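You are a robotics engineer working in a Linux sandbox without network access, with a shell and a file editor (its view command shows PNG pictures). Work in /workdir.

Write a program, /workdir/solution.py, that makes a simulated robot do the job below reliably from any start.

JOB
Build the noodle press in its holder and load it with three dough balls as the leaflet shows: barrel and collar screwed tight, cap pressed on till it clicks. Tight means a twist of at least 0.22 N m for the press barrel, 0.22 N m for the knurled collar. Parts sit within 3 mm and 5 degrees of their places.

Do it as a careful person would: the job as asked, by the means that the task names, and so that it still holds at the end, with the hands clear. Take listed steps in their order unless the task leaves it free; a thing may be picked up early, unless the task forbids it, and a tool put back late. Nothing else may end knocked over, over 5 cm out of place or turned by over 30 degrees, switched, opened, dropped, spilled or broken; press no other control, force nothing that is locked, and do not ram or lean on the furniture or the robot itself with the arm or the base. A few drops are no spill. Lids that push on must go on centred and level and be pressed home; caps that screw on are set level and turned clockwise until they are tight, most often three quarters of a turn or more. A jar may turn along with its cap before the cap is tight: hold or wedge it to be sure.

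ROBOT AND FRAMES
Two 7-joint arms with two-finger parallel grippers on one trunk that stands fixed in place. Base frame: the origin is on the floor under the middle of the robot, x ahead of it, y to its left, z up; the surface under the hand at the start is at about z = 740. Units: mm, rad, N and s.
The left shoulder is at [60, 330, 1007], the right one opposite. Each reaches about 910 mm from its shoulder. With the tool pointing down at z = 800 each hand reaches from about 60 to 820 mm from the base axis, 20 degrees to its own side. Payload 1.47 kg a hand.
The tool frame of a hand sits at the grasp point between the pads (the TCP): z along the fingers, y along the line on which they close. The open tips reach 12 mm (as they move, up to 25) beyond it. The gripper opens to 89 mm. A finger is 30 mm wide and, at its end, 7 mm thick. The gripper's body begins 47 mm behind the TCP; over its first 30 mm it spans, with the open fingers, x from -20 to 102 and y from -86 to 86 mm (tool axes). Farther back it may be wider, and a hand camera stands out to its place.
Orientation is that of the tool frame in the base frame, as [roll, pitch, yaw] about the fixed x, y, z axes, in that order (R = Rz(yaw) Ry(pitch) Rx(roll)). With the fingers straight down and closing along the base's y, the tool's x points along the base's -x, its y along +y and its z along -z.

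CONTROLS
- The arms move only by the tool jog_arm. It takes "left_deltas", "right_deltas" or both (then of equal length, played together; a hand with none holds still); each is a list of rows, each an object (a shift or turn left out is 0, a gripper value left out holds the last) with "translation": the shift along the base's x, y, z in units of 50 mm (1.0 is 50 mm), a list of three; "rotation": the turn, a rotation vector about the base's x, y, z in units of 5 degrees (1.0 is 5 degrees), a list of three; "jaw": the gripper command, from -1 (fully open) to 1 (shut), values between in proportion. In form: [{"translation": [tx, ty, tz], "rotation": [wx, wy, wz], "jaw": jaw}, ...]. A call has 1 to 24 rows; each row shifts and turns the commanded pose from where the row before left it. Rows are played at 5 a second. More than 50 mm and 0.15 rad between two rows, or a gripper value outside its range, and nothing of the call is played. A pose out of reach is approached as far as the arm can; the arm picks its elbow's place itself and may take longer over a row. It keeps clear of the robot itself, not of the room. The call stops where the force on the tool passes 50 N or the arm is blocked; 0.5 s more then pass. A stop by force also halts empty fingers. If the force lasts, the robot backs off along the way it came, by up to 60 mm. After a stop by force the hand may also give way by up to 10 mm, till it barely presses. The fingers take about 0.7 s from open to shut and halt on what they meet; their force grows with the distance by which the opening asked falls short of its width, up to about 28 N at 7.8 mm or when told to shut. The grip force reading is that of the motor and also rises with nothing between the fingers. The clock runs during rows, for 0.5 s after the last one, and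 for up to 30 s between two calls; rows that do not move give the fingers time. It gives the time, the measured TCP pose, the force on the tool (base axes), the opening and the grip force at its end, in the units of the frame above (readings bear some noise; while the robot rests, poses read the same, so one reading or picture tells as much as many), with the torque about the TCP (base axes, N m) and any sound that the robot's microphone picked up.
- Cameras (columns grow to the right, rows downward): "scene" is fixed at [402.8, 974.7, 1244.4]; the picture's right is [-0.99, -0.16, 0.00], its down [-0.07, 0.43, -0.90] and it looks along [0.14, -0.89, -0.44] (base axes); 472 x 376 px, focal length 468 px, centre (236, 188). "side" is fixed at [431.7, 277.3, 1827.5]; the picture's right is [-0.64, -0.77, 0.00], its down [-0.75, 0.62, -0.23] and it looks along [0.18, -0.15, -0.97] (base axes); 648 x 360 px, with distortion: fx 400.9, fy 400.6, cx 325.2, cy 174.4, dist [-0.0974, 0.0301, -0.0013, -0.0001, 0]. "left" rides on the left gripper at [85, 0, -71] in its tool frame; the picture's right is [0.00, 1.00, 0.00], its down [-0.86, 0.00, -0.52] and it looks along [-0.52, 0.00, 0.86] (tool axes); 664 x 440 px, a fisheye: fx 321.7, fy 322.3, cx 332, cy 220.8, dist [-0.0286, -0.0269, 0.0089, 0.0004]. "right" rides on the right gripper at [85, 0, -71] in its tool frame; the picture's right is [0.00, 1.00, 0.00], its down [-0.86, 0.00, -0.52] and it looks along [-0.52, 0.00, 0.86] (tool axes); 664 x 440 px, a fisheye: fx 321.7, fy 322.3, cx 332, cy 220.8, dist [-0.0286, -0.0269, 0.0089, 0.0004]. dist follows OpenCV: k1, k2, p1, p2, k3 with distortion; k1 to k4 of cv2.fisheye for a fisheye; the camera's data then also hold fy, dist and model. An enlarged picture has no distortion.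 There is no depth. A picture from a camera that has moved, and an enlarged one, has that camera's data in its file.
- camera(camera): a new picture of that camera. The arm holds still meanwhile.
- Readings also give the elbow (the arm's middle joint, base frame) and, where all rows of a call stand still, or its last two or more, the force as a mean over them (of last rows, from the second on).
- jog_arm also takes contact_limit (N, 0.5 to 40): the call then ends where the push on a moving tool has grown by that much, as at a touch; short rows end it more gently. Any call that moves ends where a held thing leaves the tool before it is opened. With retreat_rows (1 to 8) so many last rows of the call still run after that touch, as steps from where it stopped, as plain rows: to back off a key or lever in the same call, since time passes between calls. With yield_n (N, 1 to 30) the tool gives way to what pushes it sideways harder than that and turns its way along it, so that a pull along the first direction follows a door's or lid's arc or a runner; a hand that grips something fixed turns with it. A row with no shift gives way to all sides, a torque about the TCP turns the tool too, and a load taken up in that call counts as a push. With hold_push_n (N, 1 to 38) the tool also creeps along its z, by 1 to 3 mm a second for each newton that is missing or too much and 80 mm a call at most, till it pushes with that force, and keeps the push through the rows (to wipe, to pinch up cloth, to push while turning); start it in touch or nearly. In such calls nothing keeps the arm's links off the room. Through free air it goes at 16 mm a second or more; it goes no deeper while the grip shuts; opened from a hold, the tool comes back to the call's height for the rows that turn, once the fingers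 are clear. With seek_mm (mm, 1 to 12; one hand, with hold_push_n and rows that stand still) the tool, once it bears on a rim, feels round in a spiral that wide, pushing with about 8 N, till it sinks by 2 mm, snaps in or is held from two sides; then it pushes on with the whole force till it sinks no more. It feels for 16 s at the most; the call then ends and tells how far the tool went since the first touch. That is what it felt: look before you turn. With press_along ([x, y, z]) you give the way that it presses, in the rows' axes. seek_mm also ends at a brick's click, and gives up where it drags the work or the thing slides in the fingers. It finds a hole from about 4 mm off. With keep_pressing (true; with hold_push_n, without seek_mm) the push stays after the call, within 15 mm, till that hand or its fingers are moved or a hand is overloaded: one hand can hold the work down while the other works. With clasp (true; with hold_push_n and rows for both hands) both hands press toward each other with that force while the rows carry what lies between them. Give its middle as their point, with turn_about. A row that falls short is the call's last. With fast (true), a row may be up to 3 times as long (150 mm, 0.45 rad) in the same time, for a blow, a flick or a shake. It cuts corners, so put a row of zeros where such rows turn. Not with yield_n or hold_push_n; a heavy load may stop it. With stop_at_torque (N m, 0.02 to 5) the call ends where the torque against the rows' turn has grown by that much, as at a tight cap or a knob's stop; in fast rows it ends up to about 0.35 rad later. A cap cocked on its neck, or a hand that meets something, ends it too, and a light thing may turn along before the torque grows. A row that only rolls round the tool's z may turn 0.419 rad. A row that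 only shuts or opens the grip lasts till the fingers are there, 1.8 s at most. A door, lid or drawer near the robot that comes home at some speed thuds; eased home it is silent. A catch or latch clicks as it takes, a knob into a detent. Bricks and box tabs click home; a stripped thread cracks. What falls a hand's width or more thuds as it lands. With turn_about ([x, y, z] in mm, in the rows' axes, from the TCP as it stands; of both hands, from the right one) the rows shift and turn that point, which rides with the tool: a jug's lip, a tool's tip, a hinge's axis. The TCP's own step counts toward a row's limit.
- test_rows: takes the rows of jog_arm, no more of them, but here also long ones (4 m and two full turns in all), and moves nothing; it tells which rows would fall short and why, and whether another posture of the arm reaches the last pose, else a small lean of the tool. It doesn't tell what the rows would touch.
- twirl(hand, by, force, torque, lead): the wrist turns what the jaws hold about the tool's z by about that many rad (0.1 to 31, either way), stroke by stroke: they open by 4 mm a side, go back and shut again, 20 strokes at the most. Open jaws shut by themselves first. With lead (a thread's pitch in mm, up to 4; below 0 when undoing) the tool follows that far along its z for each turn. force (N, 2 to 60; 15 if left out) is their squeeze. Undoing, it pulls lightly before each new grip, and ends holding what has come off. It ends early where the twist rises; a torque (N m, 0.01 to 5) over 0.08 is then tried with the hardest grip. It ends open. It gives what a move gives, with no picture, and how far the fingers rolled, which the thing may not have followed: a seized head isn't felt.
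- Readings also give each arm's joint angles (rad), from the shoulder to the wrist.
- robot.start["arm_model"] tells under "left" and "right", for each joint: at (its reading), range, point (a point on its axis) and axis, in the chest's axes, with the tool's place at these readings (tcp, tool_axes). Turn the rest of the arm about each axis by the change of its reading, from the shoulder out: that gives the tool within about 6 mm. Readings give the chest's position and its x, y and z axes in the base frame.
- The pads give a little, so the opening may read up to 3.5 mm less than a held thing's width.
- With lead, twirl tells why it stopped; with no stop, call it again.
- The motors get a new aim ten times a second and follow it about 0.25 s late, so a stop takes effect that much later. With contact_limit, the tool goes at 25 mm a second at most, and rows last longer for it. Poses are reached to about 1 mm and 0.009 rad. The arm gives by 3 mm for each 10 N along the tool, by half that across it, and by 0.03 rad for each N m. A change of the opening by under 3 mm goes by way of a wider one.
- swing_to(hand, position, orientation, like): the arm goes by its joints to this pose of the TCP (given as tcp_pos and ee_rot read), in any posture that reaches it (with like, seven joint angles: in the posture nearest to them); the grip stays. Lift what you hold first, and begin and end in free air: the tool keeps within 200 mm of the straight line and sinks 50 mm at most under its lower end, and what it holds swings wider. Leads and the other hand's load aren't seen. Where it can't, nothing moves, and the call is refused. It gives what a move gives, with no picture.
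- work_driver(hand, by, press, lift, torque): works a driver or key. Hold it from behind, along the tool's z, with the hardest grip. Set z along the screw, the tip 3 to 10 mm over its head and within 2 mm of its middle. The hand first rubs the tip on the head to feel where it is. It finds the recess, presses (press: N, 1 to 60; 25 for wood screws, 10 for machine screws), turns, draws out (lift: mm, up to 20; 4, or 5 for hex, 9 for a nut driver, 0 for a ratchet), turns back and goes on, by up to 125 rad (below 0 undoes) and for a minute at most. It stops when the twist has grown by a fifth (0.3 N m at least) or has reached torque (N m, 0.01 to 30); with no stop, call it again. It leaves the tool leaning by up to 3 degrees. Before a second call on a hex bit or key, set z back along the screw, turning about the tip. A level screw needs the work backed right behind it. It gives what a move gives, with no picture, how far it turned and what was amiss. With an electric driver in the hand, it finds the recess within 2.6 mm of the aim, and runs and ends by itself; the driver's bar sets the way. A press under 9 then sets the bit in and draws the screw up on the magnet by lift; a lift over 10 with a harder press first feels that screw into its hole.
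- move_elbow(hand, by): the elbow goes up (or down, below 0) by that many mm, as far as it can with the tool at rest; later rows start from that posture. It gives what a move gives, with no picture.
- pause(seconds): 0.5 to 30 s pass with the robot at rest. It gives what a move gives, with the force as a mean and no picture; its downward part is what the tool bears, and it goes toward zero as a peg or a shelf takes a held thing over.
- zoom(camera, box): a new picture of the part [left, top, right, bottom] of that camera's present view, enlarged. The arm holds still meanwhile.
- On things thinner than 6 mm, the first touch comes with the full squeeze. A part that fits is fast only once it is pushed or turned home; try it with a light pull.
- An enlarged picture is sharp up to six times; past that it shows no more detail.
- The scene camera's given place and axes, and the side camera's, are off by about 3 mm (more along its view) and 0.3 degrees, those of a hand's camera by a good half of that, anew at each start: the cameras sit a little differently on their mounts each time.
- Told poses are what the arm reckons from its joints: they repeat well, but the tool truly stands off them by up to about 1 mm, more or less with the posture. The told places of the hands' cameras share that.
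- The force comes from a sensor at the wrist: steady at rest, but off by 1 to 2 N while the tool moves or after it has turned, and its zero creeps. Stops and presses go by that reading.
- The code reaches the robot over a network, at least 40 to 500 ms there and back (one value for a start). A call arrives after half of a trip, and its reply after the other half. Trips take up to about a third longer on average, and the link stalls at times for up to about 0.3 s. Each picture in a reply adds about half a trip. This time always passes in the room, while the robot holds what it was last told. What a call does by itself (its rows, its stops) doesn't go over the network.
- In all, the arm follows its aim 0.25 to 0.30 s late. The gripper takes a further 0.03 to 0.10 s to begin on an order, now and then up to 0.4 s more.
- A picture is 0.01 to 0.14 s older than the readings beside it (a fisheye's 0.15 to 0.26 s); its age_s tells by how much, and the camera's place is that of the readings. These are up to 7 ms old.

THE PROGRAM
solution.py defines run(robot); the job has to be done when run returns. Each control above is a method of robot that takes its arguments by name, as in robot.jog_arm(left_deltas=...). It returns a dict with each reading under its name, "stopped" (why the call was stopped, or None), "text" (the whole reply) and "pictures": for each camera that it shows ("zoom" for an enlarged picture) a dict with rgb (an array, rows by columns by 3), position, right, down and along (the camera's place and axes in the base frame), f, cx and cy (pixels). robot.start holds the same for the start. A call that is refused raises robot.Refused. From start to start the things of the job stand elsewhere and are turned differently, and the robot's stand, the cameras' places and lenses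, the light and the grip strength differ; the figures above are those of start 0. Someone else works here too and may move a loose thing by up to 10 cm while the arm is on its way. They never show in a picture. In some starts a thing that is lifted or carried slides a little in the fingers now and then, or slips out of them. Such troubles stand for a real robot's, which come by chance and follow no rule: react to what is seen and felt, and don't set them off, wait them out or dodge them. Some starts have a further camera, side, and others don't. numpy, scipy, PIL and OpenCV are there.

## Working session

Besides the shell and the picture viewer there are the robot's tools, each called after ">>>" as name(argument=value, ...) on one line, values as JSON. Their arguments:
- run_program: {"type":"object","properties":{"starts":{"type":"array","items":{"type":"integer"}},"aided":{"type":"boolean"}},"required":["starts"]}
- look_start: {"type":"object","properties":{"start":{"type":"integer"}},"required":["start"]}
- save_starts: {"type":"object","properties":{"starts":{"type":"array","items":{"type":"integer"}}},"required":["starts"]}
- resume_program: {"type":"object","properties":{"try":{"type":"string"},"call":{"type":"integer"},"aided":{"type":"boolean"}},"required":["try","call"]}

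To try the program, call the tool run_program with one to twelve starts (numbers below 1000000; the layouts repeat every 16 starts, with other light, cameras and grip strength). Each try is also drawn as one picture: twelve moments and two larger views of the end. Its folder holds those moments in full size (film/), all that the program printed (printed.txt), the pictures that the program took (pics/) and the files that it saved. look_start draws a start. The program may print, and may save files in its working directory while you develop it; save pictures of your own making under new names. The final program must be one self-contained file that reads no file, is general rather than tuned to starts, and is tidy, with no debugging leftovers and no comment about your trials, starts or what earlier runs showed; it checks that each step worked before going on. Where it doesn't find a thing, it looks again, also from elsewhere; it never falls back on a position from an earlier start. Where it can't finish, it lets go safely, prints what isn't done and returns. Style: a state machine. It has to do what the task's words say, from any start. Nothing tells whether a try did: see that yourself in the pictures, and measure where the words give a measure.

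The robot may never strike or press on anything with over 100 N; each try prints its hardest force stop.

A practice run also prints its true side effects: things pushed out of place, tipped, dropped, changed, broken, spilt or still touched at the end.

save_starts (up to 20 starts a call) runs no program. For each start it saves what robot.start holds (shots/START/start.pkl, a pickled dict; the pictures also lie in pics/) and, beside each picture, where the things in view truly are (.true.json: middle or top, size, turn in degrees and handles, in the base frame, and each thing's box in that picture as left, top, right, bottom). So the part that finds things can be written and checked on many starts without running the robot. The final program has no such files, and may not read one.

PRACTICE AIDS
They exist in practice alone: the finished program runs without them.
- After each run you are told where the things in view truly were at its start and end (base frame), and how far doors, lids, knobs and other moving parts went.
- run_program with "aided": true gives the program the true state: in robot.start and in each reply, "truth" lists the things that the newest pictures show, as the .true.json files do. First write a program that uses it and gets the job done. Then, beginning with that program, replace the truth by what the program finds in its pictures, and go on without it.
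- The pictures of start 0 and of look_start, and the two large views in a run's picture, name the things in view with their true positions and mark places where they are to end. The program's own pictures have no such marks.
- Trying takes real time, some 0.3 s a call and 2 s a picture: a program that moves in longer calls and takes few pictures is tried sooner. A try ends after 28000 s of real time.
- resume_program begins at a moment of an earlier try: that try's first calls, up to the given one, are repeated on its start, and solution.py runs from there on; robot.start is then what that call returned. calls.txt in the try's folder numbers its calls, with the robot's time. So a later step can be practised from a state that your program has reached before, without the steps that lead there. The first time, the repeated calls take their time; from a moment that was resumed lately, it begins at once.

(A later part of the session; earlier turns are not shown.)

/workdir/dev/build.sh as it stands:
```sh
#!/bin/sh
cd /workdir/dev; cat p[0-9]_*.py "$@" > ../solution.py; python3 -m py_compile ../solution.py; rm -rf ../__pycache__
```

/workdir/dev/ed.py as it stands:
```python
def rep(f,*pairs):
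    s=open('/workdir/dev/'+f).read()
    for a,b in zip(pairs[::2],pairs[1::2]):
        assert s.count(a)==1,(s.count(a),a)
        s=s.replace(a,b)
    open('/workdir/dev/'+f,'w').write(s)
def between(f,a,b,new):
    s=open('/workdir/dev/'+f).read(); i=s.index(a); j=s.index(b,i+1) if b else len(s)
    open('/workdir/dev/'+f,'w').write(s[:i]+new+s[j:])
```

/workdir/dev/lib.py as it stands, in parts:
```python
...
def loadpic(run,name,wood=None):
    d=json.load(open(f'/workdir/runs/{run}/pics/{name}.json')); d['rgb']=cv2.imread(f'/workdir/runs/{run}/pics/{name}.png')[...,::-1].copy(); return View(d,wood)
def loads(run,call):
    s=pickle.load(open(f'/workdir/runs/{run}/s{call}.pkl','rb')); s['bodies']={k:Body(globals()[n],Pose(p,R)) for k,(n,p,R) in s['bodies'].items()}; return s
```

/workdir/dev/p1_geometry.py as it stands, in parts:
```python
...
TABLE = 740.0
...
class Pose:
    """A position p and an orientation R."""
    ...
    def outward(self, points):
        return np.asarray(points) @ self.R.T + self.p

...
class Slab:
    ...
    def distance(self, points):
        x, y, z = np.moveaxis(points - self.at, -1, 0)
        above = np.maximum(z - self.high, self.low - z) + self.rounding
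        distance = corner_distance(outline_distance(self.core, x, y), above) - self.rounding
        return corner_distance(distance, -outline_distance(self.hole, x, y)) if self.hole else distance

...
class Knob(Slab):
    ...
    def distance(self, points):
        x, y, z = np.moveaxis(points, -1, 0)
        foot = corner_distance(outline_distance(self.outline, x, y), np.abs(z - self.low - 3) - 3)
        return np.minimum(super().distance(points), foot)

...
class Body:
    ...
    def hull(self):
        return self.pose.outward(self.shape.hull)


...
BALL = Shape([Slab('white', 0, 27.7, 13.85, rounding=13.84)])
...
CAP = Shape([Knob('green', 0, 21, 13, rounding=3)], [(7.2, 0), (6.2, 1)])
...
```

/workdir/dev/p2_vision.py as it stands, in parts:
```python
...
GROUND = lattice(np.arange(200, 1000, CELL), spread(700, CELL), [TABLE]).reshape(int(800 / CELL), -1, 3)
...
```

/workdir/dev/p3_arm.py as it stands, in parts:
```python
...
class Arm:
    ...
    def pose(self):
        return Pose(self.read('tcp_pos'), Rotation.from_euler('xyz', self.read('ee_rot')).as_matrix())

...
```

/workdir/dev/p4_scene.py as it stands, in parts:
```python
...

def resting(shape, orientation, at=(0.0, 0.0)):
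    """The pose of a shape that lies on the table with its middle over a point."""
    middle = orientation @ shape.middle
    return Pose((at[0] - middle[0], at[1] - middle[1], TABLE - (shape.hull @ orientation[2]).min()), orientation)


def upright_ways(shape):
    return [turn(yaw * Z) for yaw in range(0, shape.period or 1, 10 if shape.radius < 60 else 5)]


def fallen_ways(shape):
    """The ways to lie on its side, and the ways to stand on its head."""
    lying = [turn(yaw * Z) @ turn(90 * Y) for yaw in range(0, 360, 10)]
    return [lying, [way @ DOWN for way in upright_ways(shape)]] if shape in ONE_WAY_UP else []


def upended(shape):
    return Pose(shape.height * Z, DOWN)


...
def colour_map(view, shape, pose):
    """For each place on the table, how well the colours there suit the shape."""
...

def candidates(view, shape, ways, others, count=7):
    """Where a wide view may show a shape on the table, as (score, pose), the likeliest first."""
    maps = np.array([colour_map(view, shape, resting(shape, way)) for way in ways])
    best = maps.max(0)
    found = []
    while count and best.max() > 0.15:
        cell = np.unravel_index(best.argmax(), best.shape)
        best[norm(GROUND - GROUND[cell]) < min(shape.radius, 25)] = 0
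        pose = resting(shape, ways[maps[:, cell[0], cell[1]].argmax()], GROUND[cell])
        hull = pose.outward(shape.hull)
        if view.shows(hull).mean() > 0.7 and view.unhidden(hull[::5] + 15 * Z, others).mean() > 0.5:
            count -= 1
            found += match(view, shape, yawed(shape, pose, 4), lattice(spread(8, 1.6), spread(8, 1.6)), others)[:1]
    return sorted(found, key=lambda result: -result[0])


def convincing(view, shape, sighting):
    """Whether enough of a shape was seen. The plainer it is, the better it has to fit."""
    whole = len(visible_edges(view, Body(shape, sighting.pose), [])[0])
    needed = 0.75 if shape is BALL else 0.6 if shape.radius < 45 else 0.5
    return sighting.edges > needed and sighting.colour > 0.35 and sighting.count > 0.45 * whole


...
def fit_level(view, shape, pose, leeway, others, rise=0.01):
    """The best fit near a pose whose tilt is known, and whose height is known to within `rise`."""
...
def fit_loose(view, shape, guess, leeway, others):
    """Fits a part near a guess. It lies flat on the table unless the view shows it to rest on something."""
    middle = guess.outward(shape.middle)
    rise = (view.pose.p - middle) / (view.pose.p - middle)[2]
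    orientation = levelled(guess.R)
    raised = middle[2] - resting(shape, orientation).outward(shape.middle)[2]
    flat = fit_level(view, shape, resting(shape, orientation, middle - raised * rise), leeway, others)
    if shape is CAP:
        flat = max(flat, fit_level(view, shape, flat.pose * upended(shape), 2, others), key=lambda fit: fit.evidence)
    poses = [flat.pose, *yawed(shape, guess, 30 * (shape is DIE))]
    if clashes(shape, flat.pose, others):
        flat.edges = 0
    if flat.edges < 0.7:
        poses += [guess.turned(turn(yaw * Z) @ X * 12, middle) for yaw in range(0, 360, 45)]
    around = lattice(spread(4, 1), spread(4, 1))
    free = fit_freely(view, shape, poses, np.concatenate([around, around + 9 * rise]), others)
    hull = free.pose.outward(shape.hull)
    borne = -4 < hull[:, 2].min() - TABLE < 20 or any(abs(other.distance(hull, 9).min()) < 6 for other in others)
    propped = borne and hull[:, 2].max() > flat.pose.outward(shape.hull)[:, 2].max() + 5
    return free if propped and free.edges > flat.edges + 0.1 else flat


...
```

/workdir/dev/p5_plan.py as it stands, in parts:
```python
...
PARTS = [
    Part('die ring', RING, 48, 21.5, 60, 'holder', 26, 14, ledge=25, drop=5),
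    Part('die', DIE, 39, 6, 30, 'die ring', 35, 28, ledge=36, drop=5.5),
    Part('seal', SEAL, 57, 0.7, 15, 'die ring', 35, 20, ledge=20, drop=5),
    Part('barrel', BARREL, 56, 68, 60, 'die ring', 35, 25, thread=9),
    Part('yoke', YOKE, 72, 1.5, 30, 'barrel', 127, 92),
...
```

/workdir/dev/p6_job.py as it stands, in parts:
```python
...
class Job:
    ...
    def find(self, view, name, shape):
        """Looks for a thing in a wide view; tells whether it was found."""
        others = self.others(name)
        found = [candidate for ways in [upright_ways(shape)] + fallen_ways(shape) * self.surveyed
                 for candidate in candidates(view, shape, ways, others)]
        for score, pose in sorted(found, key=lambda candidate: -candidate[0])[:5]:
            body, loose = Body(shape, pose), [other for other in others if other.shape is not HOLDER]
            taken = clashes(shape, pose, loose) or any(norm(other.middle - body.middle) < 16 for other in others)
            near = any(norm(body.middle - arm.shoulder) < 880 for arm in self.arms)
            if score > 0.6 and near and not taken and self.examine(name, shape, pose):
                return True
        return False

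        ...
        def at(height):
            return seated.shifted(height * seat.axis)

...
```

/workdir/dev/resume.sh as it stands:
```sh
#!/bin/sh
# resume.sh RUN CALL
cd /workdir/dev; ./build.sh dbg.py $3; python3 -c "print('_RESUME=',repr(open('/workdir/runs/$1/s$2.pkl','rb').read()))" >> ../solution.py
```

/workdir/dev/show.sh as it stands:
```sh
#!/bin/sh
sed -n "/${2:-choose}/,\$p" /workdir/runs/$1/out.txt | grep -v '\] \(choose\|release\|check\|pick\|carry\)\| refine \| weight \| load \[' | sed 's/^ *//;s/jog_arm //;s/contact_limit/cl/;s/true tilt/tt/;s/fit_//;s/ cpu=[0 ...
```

```bash
cd /workdir/dev; cp -r /workdir/dev /tmp/dev_backup_0300; python3 - <<'E'
from ed import *
rep('p4_scene.py',
'''def resting(shape, orientation, at=(0.0, 0.0)):
    """The pose of a shape that lies on the table with its middle over a point."""
    middle = orientation @ shape.middle
    return Pose((at[0] - middle[0], at[1] - middle[1], TABLE - (shape.hull @ orientation[2]).min()), orientation)
''','''def resting(shape, orientation, at=(0.0, 0.0), level=TABLE):
    """The pose of a shape that lies on a level surface with its middle over a point."""
    middle = orientation @ shape.middle
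    return Pose((at[0] - middle[0], at[1] - middle[1], level - (shape.hull @ orientation[2]).min()), orientation)
''',
'''def candidates(view, shape, ways, others, count=7):
    """Where a wide view may show a shape on the table, as (score, pose), the likeliest first."""
    maps = np.array([colour_map(view, shape, resting(shape, way)) for way in ways])
    best = maps.max(0)
''','''def candidates(view, shape, ways, others, perch=None, count=7):
    """Where a wide view may show a shape on the table, or on top of a body: (score, pose), the likeliest first."""
    level = perch.hull[:, 2].max() if perch else TABLE
    maps = np.array([colour_map(view, shape, resting(shape, way, level=level)) for way in ways])
    best = maps.max(0) * (perch.distance(GROUND * (1, 1, 0) + perch.middle * Z, 8) < 8 if perch else 1)
''',
"GROUND[cell])\n        hull","GROUND[cell], level)\n        hull",
"    needed = 0.75 if shape is BALL else 0.6 if shape.radius < 45 else 0.5\n","    needed = {BALL: 0.75, CAP: 0.72}.get(shape, 0.6 if shape.radius < 45 else 0.5)\n",
'''    raised = middle[2] - resting(shape, orientation).outward(shape.middle)[2]
    flat = fit_level(view, shape, resting(shape, orientation, middle - raised * rise), leeway, others)
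''','''    foot = guess.outward(shape.hull)[:, 2].min()
    level, doubt = (foot, 4) if foot > TABLE + 100 else (TABLE, 0.01)
    raised = middle[2] - resting(shape, orientation, level=level).outward(shape.middle)[2]
    flat = fit_level(view, shape, resting(shape, orientation, middle - raised * rise, level), leeway, others, doubt)
''',
'''fit_level(view, shape, flat.pose * upended(shape), 2, others), key''','''fit_level(view, shape, flat.pose * upended(shape), 2, others, doubt), key''',
'It lies flat on the table unless the view shows it to rest on something.','It lies flat unless the view shows it to be propped on something.')
rep('p6_job.py','''        found = [candidate for ways in [upright_ways(shape)] + fallen_ways(shape) * self.surveyed
                 for candidate in candidates(view, shape, ways, others)]
''','''        ways = [upright_ways(shape)] + fallen_ways(shape) * self.surveyed
        perches = [self.bodies[part.name] for part in PARTS[:self.built] if part.shape.period == 180 and shape.radius < 45]
        found = [candidate for way, perch in itertools.product(ways, [None, *perches])
                 for candidate in candidates(view, shape, way, others, perch)]
''')
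E
ls ../runs/028_start15/pics | head -30; ls ../runs/028_start15/*.pkl | grep '/s' | head; head -40 ../runs/028_start15/out.txt | cut -c1-200
```

```text
408_left.json
408_left.png
409_right.json
409_right.png
410_right.json
410_right.png
411_zoom.json
411_zoom.png
412_zoom.json
412_zoom.png
415_zoom.json
415_zoom.png
416_right.json
416_right.png
419_right.json
419_right.png
420_zoom.json
420_zoom.png
421_zoom.json
421_zoom.png
422_zoom.json
422_zoom.png
423_zoom.json
423_zoom.png
424_zoom.json
424_zoom.png
426_right.json
426_right.png
430_left.json
430_left.png
../runs/028_start15/s115.pkl
../runs/028_start15/s134.pkl
../runs/028_start15/s153.pkl
../runs/028_start15/s162.pkl
../runs/028_start15/s170.pkl
../runs/028_start15/s180.pkl
../runs/028_start15/s188.pkl
../runs/028_start15/s2.pkl
../runs/028_start15/s209.pkl
../runs/028_start15/s228.pkl
[2 t=0 cpu=0] recover cap
[2 t=0 cpu=0] search cap
     #0 fit_loose CAP [ 484.0 -222.3  750.5] tilt 0.0 yaw 0.0 e 0.28 c 1.00 err [-105.0 -168.3 -260.5] true tilt 2 yaw 150.0
     #1 fit_loose CAP [ 468.7 -239.5  753.0] tilt 90.0 yaw -35.2 e 0.61 c 1.00 err [-120.3 -185.5 -258.0] true tilt 2 yaw 150.0
[5 t=0 cpu=3] choose cap
[5 t=0 cpu=3] approach cap
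     #2 fit_loose CAP [ 473.1 -232.6  753.0] tilt 90.0 yaw -52.4 e 0.06 c 0.00 err [-113.9 -176.6 -225.0] true tilt 3 yaw 151.0
     plan right cost 12.1 grasp 4.5 lean 60 twist 216 open 42 aside
[8 t=835 cpu=6] search cap
     #3 fit_loose CAP [752.2 155.0 753.0] tilt 90.0 yaw -36.1 e 0.49 c 1.00 err [ 165.2  211.0 -225.0] true tilt 3 yaw 151.0
     #4 fit_loose CAP [749.1 150.6 753.0] tilt 90.0 yaw -36.2 e 0.49 c 1.00 err [ 162.1  206.6 -225.0] true tilt 3 yaw 151.0
     #5 fit_loose CAP [781.9 118.5 753.0] tilt 90.0 yaw -46.4 e 0.51 c 1.00 err [ 194.9  174.5 -225.0] true tilt 3 yaw 151.0
     #6 fit_loose CAP [782.2 185.2 753.0] tilt 90.0 yaw 103.8 e 0.31 c 1.00 err [ 195.2  241.2 -225.0] true tilt 3 yaw 151.0
     #7 fit_loose CAP [778.6 185.8 750.5] tilt 0.0 yaw 0.0 e 0.23 c 0.99 err [ 191.6  241.8 -227.5] true tilt 3 yaw 151.0
     #8 fit_loose CAP [ 807.5 -458.9  753.0] tilt 90.0 yaw 23.6 e 0.27 c 0.98 err [ 220.5 -402.9 -225.0] true tilt 3 yaw 151.0
     #9 fit_loose CAP [ 816.0 -479.8  750.5] tilt 0.0 yaw -0.0 e 0.17 c 0.94 err [ 229.0 -423.8 -227.5] true tilt 3 yaw 151.0
     #10 fit_loose CAP [ 789.0 -505.3  750.5] tilt 0.0 yaw -0.0 e 0.26 c 1.00 err [ 202.0 -449.3 -227.5] true tilt 3 yaw 151.0
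     #11 fit_loose CAP [ 820.4 -482.8  753.0] tilt 90.0 yaw 29.4 e 0.27 c 0.94 err [ 233.4 -426.8 -225.0] true tilt 3 yaw 151.0
     #12 fit_loose CAP [ 789.3 -505.2  750.5] tilt 0.0 yaw -0.0 e 0.26 c 1.00 err [ 202.3 -449.2 -227.5] true tilt 3 yaw 151.0
[42 t=906 cpu=30] inspect cap
[44 t=912 cpu=30] check cap
     #13 fit_freely CAP [600.7  24.6 976.5] tilt 5.0 yaw 89.8 e 0.26 c 0.00 err [13.7 80.6 -1.5] true tilt 3 yaw 151.0
  TROUBLE it is not seen in its place
[45 t=912 cpu=31] recover cap
[45 t=912 cpu=31] search cap
     #14 fit_loose CAP [ 544.1 -304.8  753.0] tilt 90.0 yaw -12.2 e 0.45 c 1.00 err [ -42.9 -248.8 -225.0] true tilt 3 yaw 151.0
     #15 fit_loose CAP [ 550.6 -284.7  760.3] tilt 15.1 yaw 0.5 e 0.32 c 0.97 err [ -36.4 -228.7 -217.7] true tilt 3 yaw 151.0
     #16 fit_loose CAP [ 581.5 -356.7  750.5] tilt 0.0 yaw -0.0 e 0.23 c 1.00 err [  -5.5 -300.7 -227.5] true tilt 3 yaw 151.0
     #17 fit_loose CAP [ 540.5 -339.1  759.5] tilt 20.4 yaw -1.6 e 0.30 c 0.94 err [ -46.5 -283.1 -218.5] true tilt 3 yaw 151.0
     #18 fit_loose CAP [ 537.8 -335.5  753.0] tilt 90.0 yaw -10.3 e 0.51 c 1.00 err [ -49.2 -279.5 -225.0] true tilt 3 yaw 151.0
     #19 fit_loose CAP [781.7 117.6 753.0] tilt 90.0 yaw -46.2 e 0.46 c 1.00 err [ 194.7  173.6 -225.0] true tilt 3 yaw 151.0
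     #20 fit_loose CAP [743.0 142.8 762.2] tilt 87.4 yaw -36.2 e 0.68 c 1.00 err [ 156.0  198.8 -215.8] true tilt 3 yaw 151.0
[55 t=921 cpu=38] choose cap
[55 t=921 cpu=38] approach cap
     #21 fit_loose CAP [743.9 136.0 753.0] tilt 90.0 yaw 35.7 e 0.00 c 0.00 err [ 156.9  192.0 -225.0] true tilt 3 yaw 151.0
     plan left cost 14.2 grasp 8.3 lean 90 twist 159 open 42 aside
[59 t=939 cpu=42] search cap
     #22 fit_loose CAP [ 780.5 -399.9  763.3] tilt 92.8 yaw 28.9 e 0.65 c 0.89 err [ 193.5 -343.9 -214.7] true tilt 3 yaw 151.0
[64 t=947 cpu=45] choose cap
[64 t=947 cpu=45] approach cap
```

```bash
cd /workdir/dev; cat > t16.py <<'E'
from lib import *
s=loads('028_start15',2)
B=s['bodies']; others=[b for k,b in B.items() if k not in('leaflet','cap')]
for nm in ['409_right','410_right','416_right','419_right','426_right','430_left']:
    v=loadpic('028_start15',nm,s['arms'][nm.endswith('right')][0])
    t=time.time()
    f=[c for w,p in itertools.product([upright_ways(CAP)]+fallen_ways(CAP),[None,B['yoke'],B['bar']]) for c in candidates(v,CAP,w,others,p)]
    print(nm,v.pose.p,round(time.time()-t,1))
    for sc,p in sorted(f,key=lambda c:-c[0])[:5]: print('  ',round(sc,2),p.outward(CAP.middle),round(p.tilt))
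E
python3 t16.py
```

```text
409_right [ 630.1   19.9 1097.6] 3.0
   1.01 [581.8  -75.5  981.76] 0
   0.98 [582.3  -74.5  981.76] 0
   0.86 [583.2  -70.2  984.26] 90
   0.79 [581.8  -73.9  981.76] 180
   0.79 [ 484.3 -223.9  750.5] 0
410_right [ 630.1   19.9 1097.6] 3.0
   1.02 [581.8  -75.5  981.76] 0
   1.0 [582.3  -74.5  981.76] 0
   0.87 [583.2  -70.2  984.26] 90
   0.8 [ 483.  -226.1  750.5] 0
   0.79 [581.8  -73.9  981.76] 180
416_right [ 597.8 -329.8  842.1] 1.3
419_right [ 475.8 -176.  1110.4] 3.1
   1.24 [584.8  -59.3  981.76] 0
   1.2 [584.5  -58.   981.76] 0
   1.14 [582.5  -62.5  984.26] 90
   0.98 [745.7 143.  753. ] 90
   0.97 [583.2  -60.9  981.76] 180
426_right [ 336.1 -253.7 1130.4] 3.1
   1.29 [581.4  -61.1  981.76] 0
   1.22 [575.7  -65.2  984.26] 90
   1.14 [584.5  -59.5  981.76] 0
   1.08 [584.8  -58.   981.76] 0
   1.04 [945.5 202.3 753. ] 90
430_left [ 476.   175.4 1110.7] 3.0
   1.15 [583.2  -48.   981.76] 0
   1.11 [580.7  -40.7  984.26] 90
   1.02 [ 775.5 -405.5  753. ] 90
   0.97 [581.6  -44.8  981.76] 180
   0.95 [580.5  -47.   981.76] 0
```

```bash
cd /workdir/dev; python3 - <<'E'
from ed import *
rep('p4_scene.py',"level = perch.hull[:, 2].max() if perch else TABLE","level = perch.pose.p[2] + perch.shape.height if perch else TABLE")
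E
ls ../runs/026_start15/s*.pkl | tr '\n' ' '; ./resume.sh 026_start15 355
```

```text
../runs/026_start15/s101.pkl ../runs/026_start15/s120.pkl ../runs/026_start15/s148.pkl ../runs/026_start15/s165.pkl ../runs/026_start15/s192.pkl ../runs/026_start15/s227.pkl ../runs/026_start15/s252.pkl ../runs/026_start15/s274.pkl ../runs/026_start15/s299.pkl ../runs/026_start15/s322.pkl ../runs/026_start15/s346.pkl ../runs/026_start15/s355.pkl ../runs/026_start15/s357.pkl ../runs/026_start15/s382.pkl ../runs/026_start15/s385.pkl ../runs/026_start15/s425.pkl ../runs/026_start15/s436.pkl ../runs/026_start15/s463.pkl ../runs/026_start15/s478.pkl ../runs/026_start15/s487.pkl ../runs/026_start15/s515.pkl ../runs/026_start15/s53.pkl ../runs/026_start15/s530.pkl ../runs/026_start15/s532.pkl ../runs/026_start15/s534.pkl ../runs/026_start15/s544.pkl ../runs/026_start15/s547.pkl ../runs/026_start15/s553.pkl ../runs/026_start15/s556.pkl ../runs/026_start15/s77.pkl 
```

>>> resume_program(try="026_start15", call=355, aided=true)

```text
start 15: the program ran to its end; ended at 975 s after 85 calls; force stops 0; side effects: none; picture: runs/029_start15/film.png
truly, at the start (base frame, mm): six-sided die ring middle [454.0, 160.0, 757.0], turned -7.0 degrees; seven-hole die middle [529.0, 388.0, 747.0], turned 154.0 degrees; rubber seal middle [534.0, 264.0, 742.0], turned 77.0 degrees; dark handle yoke middle [737.0, 193.0, 749.0], turned -90.0 degrees; stiff dough ball middle [498.0, 41.0, 754.0], turned 180.0 degrees; stiff dough ball middle [624.0, -201.0, 754.0], turned 153.0 degrees; stiff dough ball middle [594.0, -148.0, 754.0], turned 11.0 degrees; plunger peg middle [462.0, -134.0, 792.0], turned -19.0 degrees; pale plunger bar middle [743.0, -148.0, 748.0], turned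 -91.0 degrees; press barrel middle [571.0, 174.0, 803.0], turned -132.0 degrees; knurled collar middle [410.0, 0.0, 747.0], turned 2.0 degrees; plunger cap middle [653.0, -253.0, 750.0], turned 30.0 degrees
truly, at the end (base frame, mm): six-sided die ring middle [595.0, 20.0, 771.0], turned -30.0 degrees; rubber seal middle [596.0, 20.0, 776.0], turned 61.0 degrees; dark handle yoke middle [596.0, 19.0, 880.0], turned -91.0 degrees; plunger peg middle [594.0, 21.0, 928.0], turned -4.0 degrees; pale plunger bar middle [592.0, 21.0, 959.0], turned -90.0 degrees; press barrel middle [595.0, 20.0, 842.0], turned -66.0 degrees; knurled collar middle [595.0, 20.0, 896.0], turned -21.0 degrees; plunger cap middle [591.0, 22.0, 978.0], turned -38.0 degrees; purple lined steaming tray middle [580.0, -495.0, 765.0], turned -96.0 degrees
cap: it is not seen in its place
The press is built and loaded.
```

```bash
cd /workdir/dev; ./show.sh 029_start15 recover 170 | head -70
```

```text
[2 t=0] recover cap
[2 t=0] search cap
#0 loose CAP [583.5 -71.2 980.9] tilt 0.0 yaw 0.0 e 0.31 c 0.81 err [ -5.5 -17.2 -30.1] tt 2 yaw 150.0
#1 loose CAP [579.7 -72.5 978.6] tilt 90.0 yaw -33.2 e 0.49 c 0.98 err [ -9.3 -18.5 -32.4] tt 2 yaw 150.0
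#2 loose CAP [580.7 -71.1 981.1] tilt 90.0 yaw -31.8 e 0.50 c 0.99 err [ -8.3 -17.1 -29.9] tt 2 yaw 150.0
#3 loose CAP [ 483.8 -222.4 750.5] tilt 0.0 yaw 0.0 e 0.27 c 1.00 err [-105.2 -168.4 -260.5] tt 2 yaw 150.0
#4 loose CAP [578.8 -78.2 975.3] tilt 0.0 yaw 0.0 e 0.44 c 0.98 err [-10.2 -24.2 -35.7] tt 2 yaw 150.0
#5 loose CAP [ 772.4 -161.8 750.5] tilt 0.0 yaw 0.0 e 0.20 c 1.00 err [ 213.4 17.2 -273.5] tt 0 yaw -92.0
#6 loose CAP [ 770.3 -163.4 750.5] tilt 0.0 yaw 0.0 e 0.14 c 1.00 err [ 211.3 15.6 -273.5] tt 0 yaw -92.0
#7 loose CAP [ 761.7 -181.7 750.5] tilt 0.0 yaw -0.0 e 0.17 c 1.00 err [ 202.7 -2.7 -273.5] tt 0 yaw -92.0
#8 loose CAP [ 790.7 -157.6 753.0] tilt 90.0 yaw -84.0 e 0.39 c 1.00 err [ 231.7 21.4 -271.0] tt 0 yaw -92.0
#9 loose CAP [ 777.2 -222.6 753.0] tilt 90.0 yaw 76.1 e 0.40 c 0.62 err [ 218.2 -43.6 -271.0] tt 0 yaw -92.0
#10 loose CAP [ 664.9 -275.6 753.0] tilt 90.0 yaw -96.1 e 0.15 c 0.81 err [ 244.9 -6.6 -290.0] tt 0 yaw -100.0
#11 loose CAP [ 636.0 -340.0 762.5] tilt 13.2 yaw -0.1 e 0.29 c 0.72 err [ 216.0 -71.0 -280.5] tt 0 yaw -100.0
#12 loose CAP [ 647.0 -279.1 750.5] tilt 0.0 yaw 0.0 e 0.15 c 0.96 err [ 227.0 -10.1 -292.5] tt 0 yaw -100.0
#13 loose CAP [ 634.5 -294.3 750.5] tilt 0.0 yaw 0.0 e 0.13 c 1.00 err [ 214.5 -25.3 -292.5] tt 0 yaw -100.0
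#14 loose CAP [ 631.0 -313.8 750.5] tilt 0.0 yaw 0.0 e 0.15 c 1.00 err [ 211.0 -44.8 -292.5] tt 0 yaw -100.0
#15 loose CAP [577.2 41.2 900.9] tilt 0.0 yaw 0.0 e 0.00 c 1.00 err [ 97.2 41.2 -141.1] tt 1 yaw -71.0
#16 loose CAP [577.5 41.7 900.5] tilt 0.0 yaw 0.0 e 0.29 c 1.00 err [ 97.5 41.7 -141.5] tt 1 yaw -71.0
#17 loose CAP [741.5 127.8 753.0] tilt 90.0 yaw 111.4 e 0.04 c 1.00 err [ 261.5 127.8 -289.0] tt 1 yaw -71.0
#18 loose CAP [572.5 38.8 901.8] tilt 90.0 yaw 82.2 e 0.28 c 0.99 err [ 92.5 38.8 -140.2] tt 1 yaw -71.0
#19 loose CAP [719.5 100.9 761.0] tilt 84.4 yaw 178.0 e 0.16 c 1.00 err [ 239.5 100.9 -281.0] tt 1 yaw -71.0
#20 loose CAP [ 828.7 -469.3 753.0] tilt 90.0 yaw 60.0 e 0.35 c 1.00 err [ 178.7 -99.3 -250.0] tt 0 yaw -113.0
#21 loose CAP [ 834.2 -428.4 750.5] tilt 0.0 yaw -0.0 e 0.19 c 1.00 err [ 184.2 -58.4 -252.5] tt 0 yaw -113.0
#22 loose CAP [ 822.0 -462.7 750.5] tilt 0.0 yaw -0.0 e 0.21 c 1.00 err [ 172.0 -92.7 -252.5] tt 0 yaw -113.0
#23 loose CAP [ 822.1 -462.5 750.5] tilt 0.0 yaw -0.0 e 0.21 c 1.00 err [ 172.1 -92.5 -252.5] tt 0 yaw -113.0
#24 loose CAP [ 824.9 -439.5 750.5] tilt 0.0 yaw 0.0 e 0.15 c 1.00 err [ 174.9 -69.5 -252.5] tt 0 yaw -113.0
#25 loose CAP [565.4 -59.6 753.0] tilt 90.0 yaw -76.8 e 0.00 c 0.65 err [ 235.4 40.4 -270.0] tt 0 yaw -70.0
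#26 loose CAP [639.5 -22.7 750.5] tilt 0.0 yaw 0.0 e 0.00 c 0.98 err [ 309.5 77.3 -272.5] tt 0 yaw -70.0
#27 loose CAP [625.1 -26.6 761.9] tilt 90.8 yaw -26.0 e 0.21 c 1.00 err [ 295.1 73.4 -261.1] tt 0 yaw -70.0
#28 loose CAP [514.2 -10.6 750.5] tilt 0.0 yaw 0.0 e 0.16 c 1.00 err [ 184.2 89.4 -272.5] tt 0 yaw -70.0
#29 loose CAP [638.3 -6.7 759.5] tilt 1.0 yaw 0.0 e 0.29 c 0.99 err [ 308.3 93.3 -263.5] tt 0 yaw -70.0
[55 t=908] inspect cap
56 {} [330.5, -99.8, 1040.5] F [0.9, 0.2, 0.3] w 88.8 heard: thud
#30 freely CAP [589.7 18.5 980.9] tilt 0.9 yaw 89.9 e 0.15 c 0.00 err [259.7 118.5 230.9] tt 0 yaw -67.0
TROUBLE it is not seen in its place
[58 t=920] recover cap
[58 t=920] search cap
#31 loose CAP [ 329.4 -100.9 750.5] tilt 0.0 yaw 0.0 e 0.99 c 0.99 err [-0.6 -0.9 0.5] tt 0 yaw -67.0
[60 t=920] approach cap
#32 loose CAP [330.0 -99.2 750.5] tilt 0.0 yaw 0.0 e 0.97 c 1.00 err [0.0 0.8 0.5] tt 0 yaw -67.0
plan left cost 0.5 grasp 0.0 lean 0 twist 148 open 42 
#34 freely CAP [ 567.6 67.9 1013.0] tilt 6.9 yaw 29.7 e 0.91 c 0.70 err [-0.4 -1.1 1.0] tt 2 yaw -38.0
#35 peg_ PEG [594.6 20.2 928.4] tilt 3.2 yaw 89.9 e 0.71 c 0.90 err [ 0.6 -0.8 -0.6] tt 2 yaw -4.0
[72 t=950] insert cap
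78 {'cl': 4} [591.0, 21.8, 996.3] F [-0.4, 0.3, 1.2] w 25.7 touch
[78 t=962] press cap
79 {'hold_push_n': 12} [592.1, 22.0, 994.0] F [-1.9, 0.2, 11.8] w 25.7 heard: snap
[82 t=970] accept cap
[82 t=970] square cap
#36 freely BAR [592.3 21.3 960.1] tilt 3.2 yaw 90.4 e 0.87 c 0.43 err [0.3 0.3 1.1] tt 3 yaw -90.0
[83 t=970] finish bar
```

```bash
cd /workdir/dev; sed -n '354,362p;396,403p' ../runs/028_start15/calls.txt | cut -c1-120; ./resume.sh 028_start15 45
```

```text
354 815.0 s jog_arm
355 821.6 s jog_arm
356 822.7 s pause
357 822.8 s camera
358 823.0 s camera
359 823.2 s camera
360 824.9 s zoom
361 825.6 s zoom
362 829.1 s jog_arm
396 900.8 s camera
397 905.5 s jog_arm
398 905.6 s camera
399 907.5 s jog_arm
400 912.0 s jog_arm
401 912.1 s zoom
402 912.5 s camera
403 913.9 s zoom
```

>>> resume_program(try="028_start15", call=400, aided=true)

```text
start 15: the program ran to its end; ended at 964 s after 32 calls; force stops 0; side effects: none; picture: runs/030_start15/film.png
truly, at the start (base frame, mm): six-sided die ring middle [454.0, 160.0, 757.0], turned -7.0 degrees; seven-hole die middle [529.0, 388.0, 747.0], turned 154.0 degrees; rubber seal middle [534.0, 264.0, 742.0], turned 77.0 degrees; dark handle yoke middle [737.0, 193.0, 749.0], turned -90.0 degrees; stiff dough ball middle [498.0, 41.0, 754.0], turned 180.0 degrees; stiff dough ball middle [624.0, -201.0, 754.0], turned 153.0 degrees; stiff dough ball middle [594.0, -148.0, 754.0], turned 11.0 degrees; plunger peg middle [462.0, -134.0, 792.0], turned -19.0 degrees; pale plunger bar middle [743.0, -148.0, 748.0], turned -91.0 degrees; press barrel middle [571.0, 174.0, 803.0], turned -132.0 degrees; knurled collar middle [410.0, 0.0, 747.0], turned 2.0 degrees; plunger cap middle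 [653.0, -253.0, 750.0], turned 30.0 degrees
truly, at the end (base frame, mm): six-sided die ring middle [595.0, 20.0, 771.0], turned -30.0 degrees; rubber seal middle [596.0, 20.0, 776.0], turned 61.0 degrees; dark handle yoke middle [596.0, 19.0, 880.0], turned -91.0 degrees; plunger peg middle [593.0, 21.0, 928.0], turned -4.0 degrees; pale plunger bar middle [592.0, 21.0, 959.0], turned -90.0 degrees; press barrel middle [595.0, 20.0, 842.0], turned -66.0 degrees; knurled collar middle [595.0, 20.0, 896.0], turned -21.0 degrees; plunger cap middle [591.0, 22.0, 978.0], turned 106.0 degrees; purple lined steaming tray middle [580.0, -495.0, 765.0], turned -96.0 degrees
The press is built and loaded.
```

```bash
cd /workdir/dev; ./show.sh 030_start15 recover 170 | head -30; ./build.sh dbg.py
```

```text
[2 t=0] recover cap
[2 t=0] search cap
#0 loose CAP [ 545.6 -294.2 761.6] tilt 86.9 yaw -12.2 e 0.67 c 1.00 err [ -41.4 -238.2 -216.4] tt 3 yaw 151.0
#1 loose CAP [590.3 -51.1 979.7] tilt 90.0 yaw -1.4 e 0.46 c 0.95 err [3.3 4.9 1.7] tt 3 yaw 151.0
#2 loose CAP [587.6 -57.6 978.2] tilt 0.0 yaw 0.0 e 0.89 c 0.99 err [ 0.6 -1.6 0.2] tt 3 yaw 151.0
[6 t=0] approach cap
#3 loose CAP [587.6 -57.9 977.9] tilt 0.0 yaw 0.0 e 0.88 c 0.99 err [ 0.6 -1.9 -0.1] tt 3 yaw 151.0
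plan right cost 4.0 grasp 0.6 lean 15 twist 96 open 42 
#5 freely CAP [ 567.9 -22.5 1010.8] tilt 4.9 yaw -45.4 e 0.94 c 0.60 err [-0.1 -0.5 0.8] tt 5 yaw 105.0
#6 peg_ PEG [594.4 19.9 928.4] tilt 3.3 yaw 89.9 e 0.74 c 0.55 err [ 0.4 -1.1 -0.6] tt 3 yaw -4.0
[20 t=939] insert cap
25 {'cl': 4} [591.9, 22.2, 999.9] F [0.1, -0.1, 1.0] w 26.1 touch
[25 t=951] press cap
26 {'hold_push_n': 12} [594.2, 21.4, 997.5] F [0.5, 0.0, 12.0] w 26.1 heard: snap
[29 t=958] accept cap
[29 t=958] square cap
#7 freely BAR [592.0 21.2 959.3] tilt 1.8 yaw 90.3 e 0.84 c 0.89 err [0.0 0.2 0.3] tt 4 yaw -90.0
[30 t=958] finish bar
```

>>> run_program(starts=[14], aided=true)

```text
start 14: the program ran to its end; ended at 1219 s after 447 calls; force stops 0; side effects: none; picture: runs/031_start14/film.png
truly, at the start (base frame, mm): six-sided die ring middle [374.0, 114.0, 757.0], turned 1.0 degrees; seven-hole die middle [614.0, 147.0, 747.0], turned 28.0 degrees; rubber seal middle [597.0, 281.0, 742.0], turned 80.0 degrees; dark handle yoke middle [772.0, 179.0, 749.0], turned -95.0 degrees; stiff dough ball middle [719.0, -116.0, 754.0], turned -10.0 degrees; stiff dough ball middle [442.0, -268.0, 754.0], turned -22.0 degrees; stiff dough ball middle [527.0, 14.0, 754.0], turned 31.0 degrees; plunger peg middle [664.0, -251.0, 792.0], turned 61.0 degrees; pale plunger bar middle [818.0, -193.0, 748.0], turned 92.0 degrees; press barrel middle [507.0, 225.0, 803.0], turned -70.0 degrees; knurled collar middle [463.0, -102.0, 747.0], turned -150.0 degrees; plunger cap middle [599.0, -377.0, 750.0], turned -167.0 degrees
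truly, at the end (base frame, mm): six-sided die ring middle [645.0, -30.0, 771.0], turned -28.0 degrees; seven-hole die middle [645.0, -30.0, 789.0], turned 94.0 degrees; rubber seal middle [645.0, -30.0, 776.0], turned -39.0 degrees; dark handle yoke middle [645.0, -30.0, 880.0], turned -93.0 degrees; stiff dough ball middle [649.0, -28.0, 810.0], turned 81.0 degrees; stiff dough ball middle [649.0, -28.0, 862.0], turned -100.0 degrees; stiff dough ball middle [641.0, -32.0, 836.0], turned -77.0 degrees; plunger peg middle [643.0, -31.0, 928.0], turned 62.0 degrees; pale plunger bar middle [642.0, -32.0, 959.0], turned 90.0 degrees; press barrel middle [645.0, -30.0, 842.0], turned -108.0 degrees; knurled collar middle [645.0, -30.0, 896.0], turned 151.0 degrees; plunger cap middle [640.0, -33.0, 978.0], turned -72.0 degrees
The press is built and loaded.
```

>>> run_program(starts=[5,1,15,16,18,19,20,22], aided=true)

```text
start 5: the program ran to its end; ended at 1074 s after 415 calls; force stops 0; side effects: none; picture: runs/032_start5/film.png
truly, at the start (base frame, mm): six-sided die ring middle [473.0, 233.0, 757.0], turned -69.0 degrees; seven-hole die middle [461.0, 123.0, 747.0], turned 60.0 degrees; rubber seal middle [632.0, 270.0, 749.0], turned 75.0 degrees; dark handle yoke middle [735.0, 204.0, 749.0], turned -93.0 degrees; stiff dough ball middle [521.0, -266.0, 762.0], turned 48.0 degrees; stiff dough ball middle [592.0, -173.0, 754.0], turned -79.0 degrees; stiff dough ball middle [672.0, -318.0, 754.0], turned 88.0 degrees; plunger peg middle [525.0, -28.0, 792.0], turned 146.0 degrees; pale plunger bar middle [738.0, -185.0, 748.0], turned -87.0 degrees; press barrel middle [576.0, 121.0, 803.0], turned -129.0 degrees; knurled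 collar middle [426.0, -27.0, 747.0], turned 38.0 degrees; plunger cap middle [589.0, -353.0, 750.0], turned 114.0 degrees
truly, at the end (base frame, mm): six-sided die ring middle [595.0, -30.0, 771.0], turned 152.0 degrees; seven-hole die middle [595.0, -30.0, 789.0], turned 31.0 degrees; rubber seal middle [595.0, -29.0, 776.0], turned 50.0 degrees; dark handle yoke middle [595.0, -30.0, 880.0], turned -91.0 degrees; stiff dough ball middle [594.0, -25.0, 810.0], turned 90.0 degrees; stiff dough ball middle [593.0, -25.0, 862.0], turned -114.0 degrees; stiff dough ball middle [596.0, -34.0, 836.0], turned -159.0 degrees; plunger peg middle [596.0, -32.0, 928.0], turned 100.0 degrees; pale plunger bar middle [597.0, -34.0, 959.0], turned -91.0 degrees; press barrel middle [595.0, -30.0, 842.0], turned 177.0 degrees; knurled collar middle [595.0, -30.0, 896.0], turned 41.0 degrees; plunger cap middle [597.0, -34.0, 978.0], turned 170.0 degrees
seal: it is not properly between the fingers, which are 4 mm apart
cap: the right arm stopped on its way: stopped in row 16 (right hand): the held thing left the tool; the commanded pose is now the measured one
The press is built and loaded.

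start 1: the program ran to its end; ended at 914 s after 401 calls; force stops 0; side effects: none; picture: runs/032_start1/film.png
truly, at the start (base frame, mm): six-sided die ring middle [535.0, 164.0, 757.0], turned -76.0 degrees; seven-hole die middle [395.0, 282.0, 747.0], turned -122.0 degrees; rubber seal middle [551.0, 291.0, 742.0], turned 99.0 degrees; dark handle yoke middle [731.0, 168.0, 749.0], turned -95.0 degrees; stiff dough ball middle [508.0, 2.0, 754.0], turned 19.0 degrees; stiff dough ball middle [574.0, -108.0, 754.0], turned -49.0 degrees; stiff dough ball middle [600.0, -236.0, 754.0], turned 168.0 degrees; plunger peg middle [460.0, -71.0, 792.0], turned -15.0 degrees; pale plunger bar middle [715.0, -173.0, 748.0], turned -91.0 degrees; press barrel middle [409.0, 52.0, 803.0], turned -15.0 degrees; knurled collar middle [415.0, -150.0, 747.0], turned 91.0 degrees; plunger cap middle [590.0, -316.0, 750.0], turned 12.0 degrees
truly, at the end (base frame, mm): six-sided die ring middle [595.0, 20.0, 771.0], turned -89.0 degrees; seven-hole die middle [595.0, 20.0, 789.0], turned -89.0 degrees; rubber seal middle [595.0, 20.0, 776.0], turned 116.0 degrees; dark handle yoke middle [596.0, 19.0, 880.0], turned -90.0 degrees; stiff dough ball middle [591.0, 18.0, 836.0], turned 98.0 degrees; stiff dough ball middle [598.0, 23.0, 810.0], turned 25.0 degrees; stiff dough ball middle [600.0, 21.0, 862.0], turned 8.0 degrees; plunger peg middle [593.0, 19.0, 929.0], turned 15.0 degrees; pale plunger bar middle [592.0, 19.0, 959.0], turned -91.0 degrees; press barrel middle [595.0, 20.0, 842.0], turned -8.0 degrees; knurled collar middle [595.0, 20.0, 896.0], turned 95.0 degrees; plunger cap middle [590.0, 18.0, 978.0], turned -20.0 degrees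; purple lined steaming tray middle [580.0, -495.0, 765.0], turned -96.0 degrees
The press is built and loaded.

start 15: the program ran to its end; ended at 882 s after 383 calls; force stops 0; side effects: none; picture: runs/032_start15/film.png
truly, at the start (base frame, mm): six-sided die ring middle [454.0, 160.0, 757.0], turned -7.0 degrees; seven-hole die middle [529.0, 388.0, 747.0], turned 154.0 degrees; rubber seal middle [534.0, 264.0, 742.0], turned 77.0 degrees; dark handle yoke middle [737.0, 193.0, 749.0], turned -90.0 degrees; stiff dough ball middle [498.0, 41.0, 754.0], turned 180.0 degrees; stiff dough ball middle [624.0, -201.0, 754.0], turned 153.0 degrees; stiff dough ball middle [594.0, -148.0, 754.0], turned 11.0 degrees; plunger peg middle [462.0, -134.0, 792.0], turned -19.0 degrees; pale plunger bar middle [743.0, -148.0, 748.0], turned -91.0 degrees; press barrel middle [571.0, 174.0, 803.0], turned -132.0 degrees; knurled collar middle [410.0, 0.0, 747.0], turned 2.0 degrees; plunger cap middle [653.0, -253.0, 750.0], turned 30.0 degrees
truly, at the end (base frame, mm): six-sided die ring middle [595.0, 20.0, 771.0], turned -30.0 degrees; seven-hole die middle [595.0, 20.0, 789.0], turned 31.0 degrees; rubber seal middle [595.0, 20.0, 776.0], turned 60.0 degrees; dark handle yoke middle [596.0, 20.0, 880.0], turned -93.0 degrees; stiff dough ball middle [592.0, 24.0, 836.0], turned 32.0 degrees; stiff dough ball middle [598.0, 16.0, 862.0], turned -40.0 degrees; stiff dough ball middle [598.0, 16.0, 810.0], turned -50.0 degrees; plunger peg middle [594.0, 22.0, 928.0], turned 10.0 degrees; pale plunger bar middle [593.0, 23.0, 959.0], turned -90.0 degrees; press barrel middle [595.0, 20.0, 842.0], turned 174.0 degrees; knurled collar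 middle [595.0, 20.0, 896.0], turned -26.0 degrees; plunger cap middle [593.0, 24.0, 978.0], turned 139.0 degrees; purple lined steaming tray middle [580.0, -495.0, 765.0], turned -96.0 degrees
yoke: it has slid in the fingers
The press is built and loaded.

start 16: the program ran to its end; ended at 992 s after 409 calls; force stops 0; side effects: none; picture: runs/032_start16/film.png
truly, at the start (base frame, mm): six-sided die ring middle [510.0, 435.0, 757.0], turned 161.0 degrees; seven-hole die middle [494.0, 349.0, 747.0], turned -22.0 degrees; rubber seal middle [610.0, 256.0, 742.0], turned 73.0 degrees; dark handle yoke middle [779.0, 341.0, 749.0], turned -95.0 degrees; stiff dough ball middle [498.0, 205.0, 754.0], turned 47.0 degrees; stiff dough ball middle [658.0, -8.0, 754.0], turned -22.0 degrees; stiff dough ball middle [624.0, -241.0, 754.0], turned 53.0 degrees; plunger peg middle [581.0, 16.0, 792.0], turned 62.0 degrees; pale plunger bar middle [764.0, -105.0, 748.0], turned -93.0 degrees; press barrel middle [512.0, 76.0, 803.0], turned 90.0 degrees; knurled collar middle [675.0, -115.0, 747.0], turned -86.0 degrees; plunger cap middle [466.0, -20.0, 750.0], turned -102.0 degrees
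truly, at the end (base frame, mm): six-sided die ring middle [645.0, 120.0, 771.0], turned 92.0 degrees; seven-hole die middle [645.0, 120.0, 789.0], turned -89.0 degrees; rubber seal middle [645.0, 120.0, 776.0], turned 166.0 degrees; dark handle yoke middle [645.0, 120.0, 880.0], turned -92.0 degrees; stiff dough ball middle [640.0, 119.0, 810.0], turned 81.0 degrees; stiff dough ball middle [650.0, 120.0, 836.0], turned -31.0 degrees; stiff dough ball middle [640.0, 120.0, 862.0], turned 115.0 degrees; plunger peg middle [647.0, 119.0, 928.0], turned 153.0 degrees; pale plunger bar middle [649.0, 118.0, 959.0], turned -90.0 degrees; press barrel middle [645.0, 120.0, 842.0], turned 68.0 degrees; knurled collar middle [645.0, 120.0, 896.0], turned 71.0 degrees; plunger cap middle [649.0, 117.0, 978.0], turned -12.0 degrees
The press is built and loaded.

start 18: the program ran to its end; ended at 943 s after 346 calls; force stops 0; side effects: none; picture: runs/032_start18/film.png
truly, at the start (base frame, mm): six-sided die ring middle [544.0, 260.0, 757.0], turned -103.0 degrees; seven-hole die middle [564.0, 183.0, 747.0], turned -63.0 degrees; rubber seal middle [588.0, 400.0, 742.0], turned 96.0 degrees; dark handle yoke middle [769.0, 278.0, 749.0], turned -90.0 degrees; stiff dough ball middle [631.0, -96.0, 754.0], turned -165.0 degrees; stiff dough ball middle [465.0, 112.0, 754.0], turned -91.0 degrees; stiff dough ball middle [474.0, 18.0, 754.0], turned 141.0 degrees; plunger peg middle [534.0, 49.0, 792.0], turned -24.0 degrees; pale plunger bar middle [766.0, -65.0, 748.0], turned -98.0 degrees; press barrel middle [498.0, 455.0, 803.0], turned 132.0 degrees; knurled collar middle [400.0, 52.0, 747.0], turned 11.0 degrees; plunger cap middle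 [393.0, -59.0, 750.0], turned -34.0 degrees
truly, at the end (base frame, mm): six-sided die ring middle [645.0, 120.0, 771.0], turned -148.0 degrees; seven-hole die middle [645.0, 120.0, 789.0], turned -89.0 degrees; rubber seal middle [645.0, 120.0, 776.0], turned 38.0 degrees; dark handle yoke middle [645.0, 120.0, 880.0], turned -92.0 degrees; stiff dough ball middle [647.0, 124.0, 810.0], turned 125.0 degrees; stiff dough ball middle [648.0, 124.0, 862.0], turned -10.0 degrees; stiff dough ball middle [643.0, 116.0, 836.0], turned -171.0 degrees; plunger peg middle [643.0, 119.0, 928.0], turned 52.0 degrees; pale plunger bar middle [642.0, 118.0, 959.0], turned -90.0 degrees; press barrel middle [645.0, 120.0, 842.0], turned 93.0 degrees; knurled collar middle [645.0, 120.0, 896.0], turned 12.0 degrees; plunger cap middle [641.0, 117.0, 978.0], turned -35.0 degrees
The press is built and loaded.

start 19: the program ran to its end; ended at 914 s after 403 calls; force stops 0; side effects: none; picture: runs/032_start19/film.png
truly, at the start (base frame, mm): six-sided die ring middle [453.0, 12.0, 757.0], turned 1.0 degrees; seven-hole die middle [551.0, 85.0, 747.0], turned -159.0 degrees; rubber seal middle [625.0, 135.0, 752.0], turned 90.0 degrees; dark handle yoke middle [722.0, 86.0, 749.0], turned -96.0 degrees; stiff dough ball middle [635.0, -482.0, 754.0], turned 174.0 degrees; stiff dough ball middle [636.0, -236.0, 754.0], turned 51.0 degrees; stiff dough ball middle [522.0, -201.0, 754.0], turned 50.0 degrees; plunger peg middle [345.0, -316.0, 792.0], turned 71.0 degrees; pale plunger bar middle [718.0, -272.0, 748.0], turned -85.0 degrees; press barrel middle [528.0, 217.0, 803.0], turned -44.0 degrees; knurled collar middle [427.0, -188.0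, 747.0], turned -32.0 degrees; plunger cap middle [640.0, -334.0, 750.0], turned -97.0 degrees
truly, at the end (base frame, mm): six-sided die ring middle [595.0, -130.0, 771.0], turned -30.0 degrees; seven-hole die middle [595.0, -129.0, 789.0], turned -148.0 degrees; rubber seal middle [594.0, -130.0, 776.0], turned 102.0 degrees; dark handle yoke middle [595.0, -130.0, 880.0], turned -92.0 degrees; stiff dough ball middle [599.0, -129.0, 862.0], turned -83.0 degrees; stiff dough ball middle [599.0, -130.0, 810.0], turned -142.0 degrees; stiff dough ball middle [590.0, -130.0, 836.0], turned 112.0 degrees; plunger peg middle [593.0, -129.0, 928.0], turned 86.0 degrees; pale plunger bar middle [591.0, -128.0, 959.0], turned -90.0 degrees; press barrel middle [595.0, -130.0, 842.0], turned -85.0 degrees; knurled collar middle [595.0, -130.0, 896.0], turned 1.0 degrees; plunger cap middle [590.0, -128.0, 978.0], turned 23.0 degrees
The press is built and loaded.

start 20: the program ran to its end; ended at 1066 s after 447 calls; force stops 0; side effects: none; picture: runs/032_start20/film.png
truly, at the start (base frame, mm): six-sided die ring middle [424.0, 229.0, 757.0], turned 78.0 degrees; seven-hole die middle [509.0, 291.0, 747.0], turned 159.0 degrees; rubber seal middle [641.0, 358.0, 748.0], turned 91.0 degrees; dark handle yoke middle [765.0, 310.0, 749.0], turned -91.0 degrees; stiff dough ball middle [540.0, -282.0, 754.0], turned -26.0 degrees; stiff dough ball middle [487.0, 32.0, 754.0], turned -16.0 degrees; stiff dough ball middle [732.0, -72.0, 754.0], turned 52.0 degrees; plunger peg middle [527.0, 87.0, 792.0], turned 178.0 degrees; pale plunger bar middle [798.0, -155.0, 748.0], turned -88.0 degrees; press barrel middle [672.0, 248.0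, 803.0], turned 117.0 degrees; knurled collar middle [688.0, -247.0, 747.0], turned 105.0 degrees; plunger cap middle [725.0, 88.0, 750.0], turned 37.0 degrees
truly, at the end (base frame, mm): six-sided die ring middle [645.0, 70.0, 771.0], turned 32.0 degrees; seven-hole die middle [645.0, 70.0, 789.0], turned -148.0 degrees; rubber seal middle [645.0, 69.0, 776.0], turned 56.0 degrees; dark handle yoke middle [645.0, 70.0, 880.0], turned -93.0 degrees; stiff dough ball middle [641.0, 73.0, 836.0], turned -146.0 degrees; stiff dough ball middle [649.0, 67.0, 862.0], turned 145.0 degrees; stiff dough ball middle [649.0, 68.0, 810.0], turned 51.0 degrees; plunger peg middle [643.0, 71.0, 928.0], turned -92.0 degrees; pale plunger bar middle [641.0, 72.0, 959.0], turned -90.0 degrees; press barrel middle [645.0, 70.0, 842.0], turned 124.0 degrees; knurled collar middle [645.0, 70.0, 896.0], turned 45.0 degrees; plunger cap middle [641.0, 73.0, 977.0], turned 143.0 degrees
seal: it is not properly between the fingers, which are 4 mm apart
The press is built and loaded.

start 22: the program ran to its end; ended at 1177 s after 469 calls; force stops 0; side effects: none; picture: runs/032_start22/film.png
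truly, at the start (base frame, mm): six-sided die ring middle [536.0, 211.0, 757.0], turned 171.0 degrees; seven-hole die middle [454.0, 367.0, 747.0], turned 46.0 degrees; rubber seal middle [625.0, 366.0, 742.0], turned 89.0 degrees; dark handle yoke middle [787.0, 358.0, 749.0], turned -92.0 degrees; stiff dough ball middle [708.0, 277.0, 754.0], turned 23.0 degrees; stiff dough ball middle [680.0, -244.0, 754.0], turned 137.0 degrees; stiff dough ball middle [522.0, -6.0, 754.0], turned -61.0 degrees; plunger peg middle [685.0, -157.0, 792.0], turned 61.0 degrees; pale plunger bar middle [792.0, -32.0, 748.0], turned 80.0 degrees; press barrel middle [628.0, 282.0, 803.0], turned -75.0 degrees; knurled collar middle [436.0, -104.0, 747.0], turned 156.0 degrees; plunger cap middle [673.0, -50.0, 750.0], turned 7.0 degrees
truly, at the end (base frame, mm): six-sided die ring middle [645.0, 120.0, 771.0], turned 89.0 degrees; seven-hole die middle [645.0, 121.0, 789.0], turned -31.0 degrees; rubber seal middle [645.0, 120.0, 776.0], turned 57.0 degrees; dark handle yoke middle [645.0, 120.0, 880.0], turned -90.0 degrees; stiff dough ball middle [645.0, 116.0, 810.0], turned 50.0 degrees; stiff dough ball middle [645.0, 125.0, 836.0], turned -56.0 degrees; stiff dough ball middle [645.0, 116.0, 862.0], turned -76.0 degrees; plunger peg middle [644.0, 122.0, 928.0], turned 61.0 degrees; pale plunger bar middle [644.0, 124.0, 959.0], turned -90.0 degrees; press barrel middle [645.0, 120.0, 842.0], turned -84.0 degrees; knurled collar middle [645.0, 120.0, 896.0], turned -167.0 degrees; plunger cap middle [643.0, 125.0, 978.0], turned 36.0 degrees
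seal: the fingers met something on the way down
The press is built and loaded.
```

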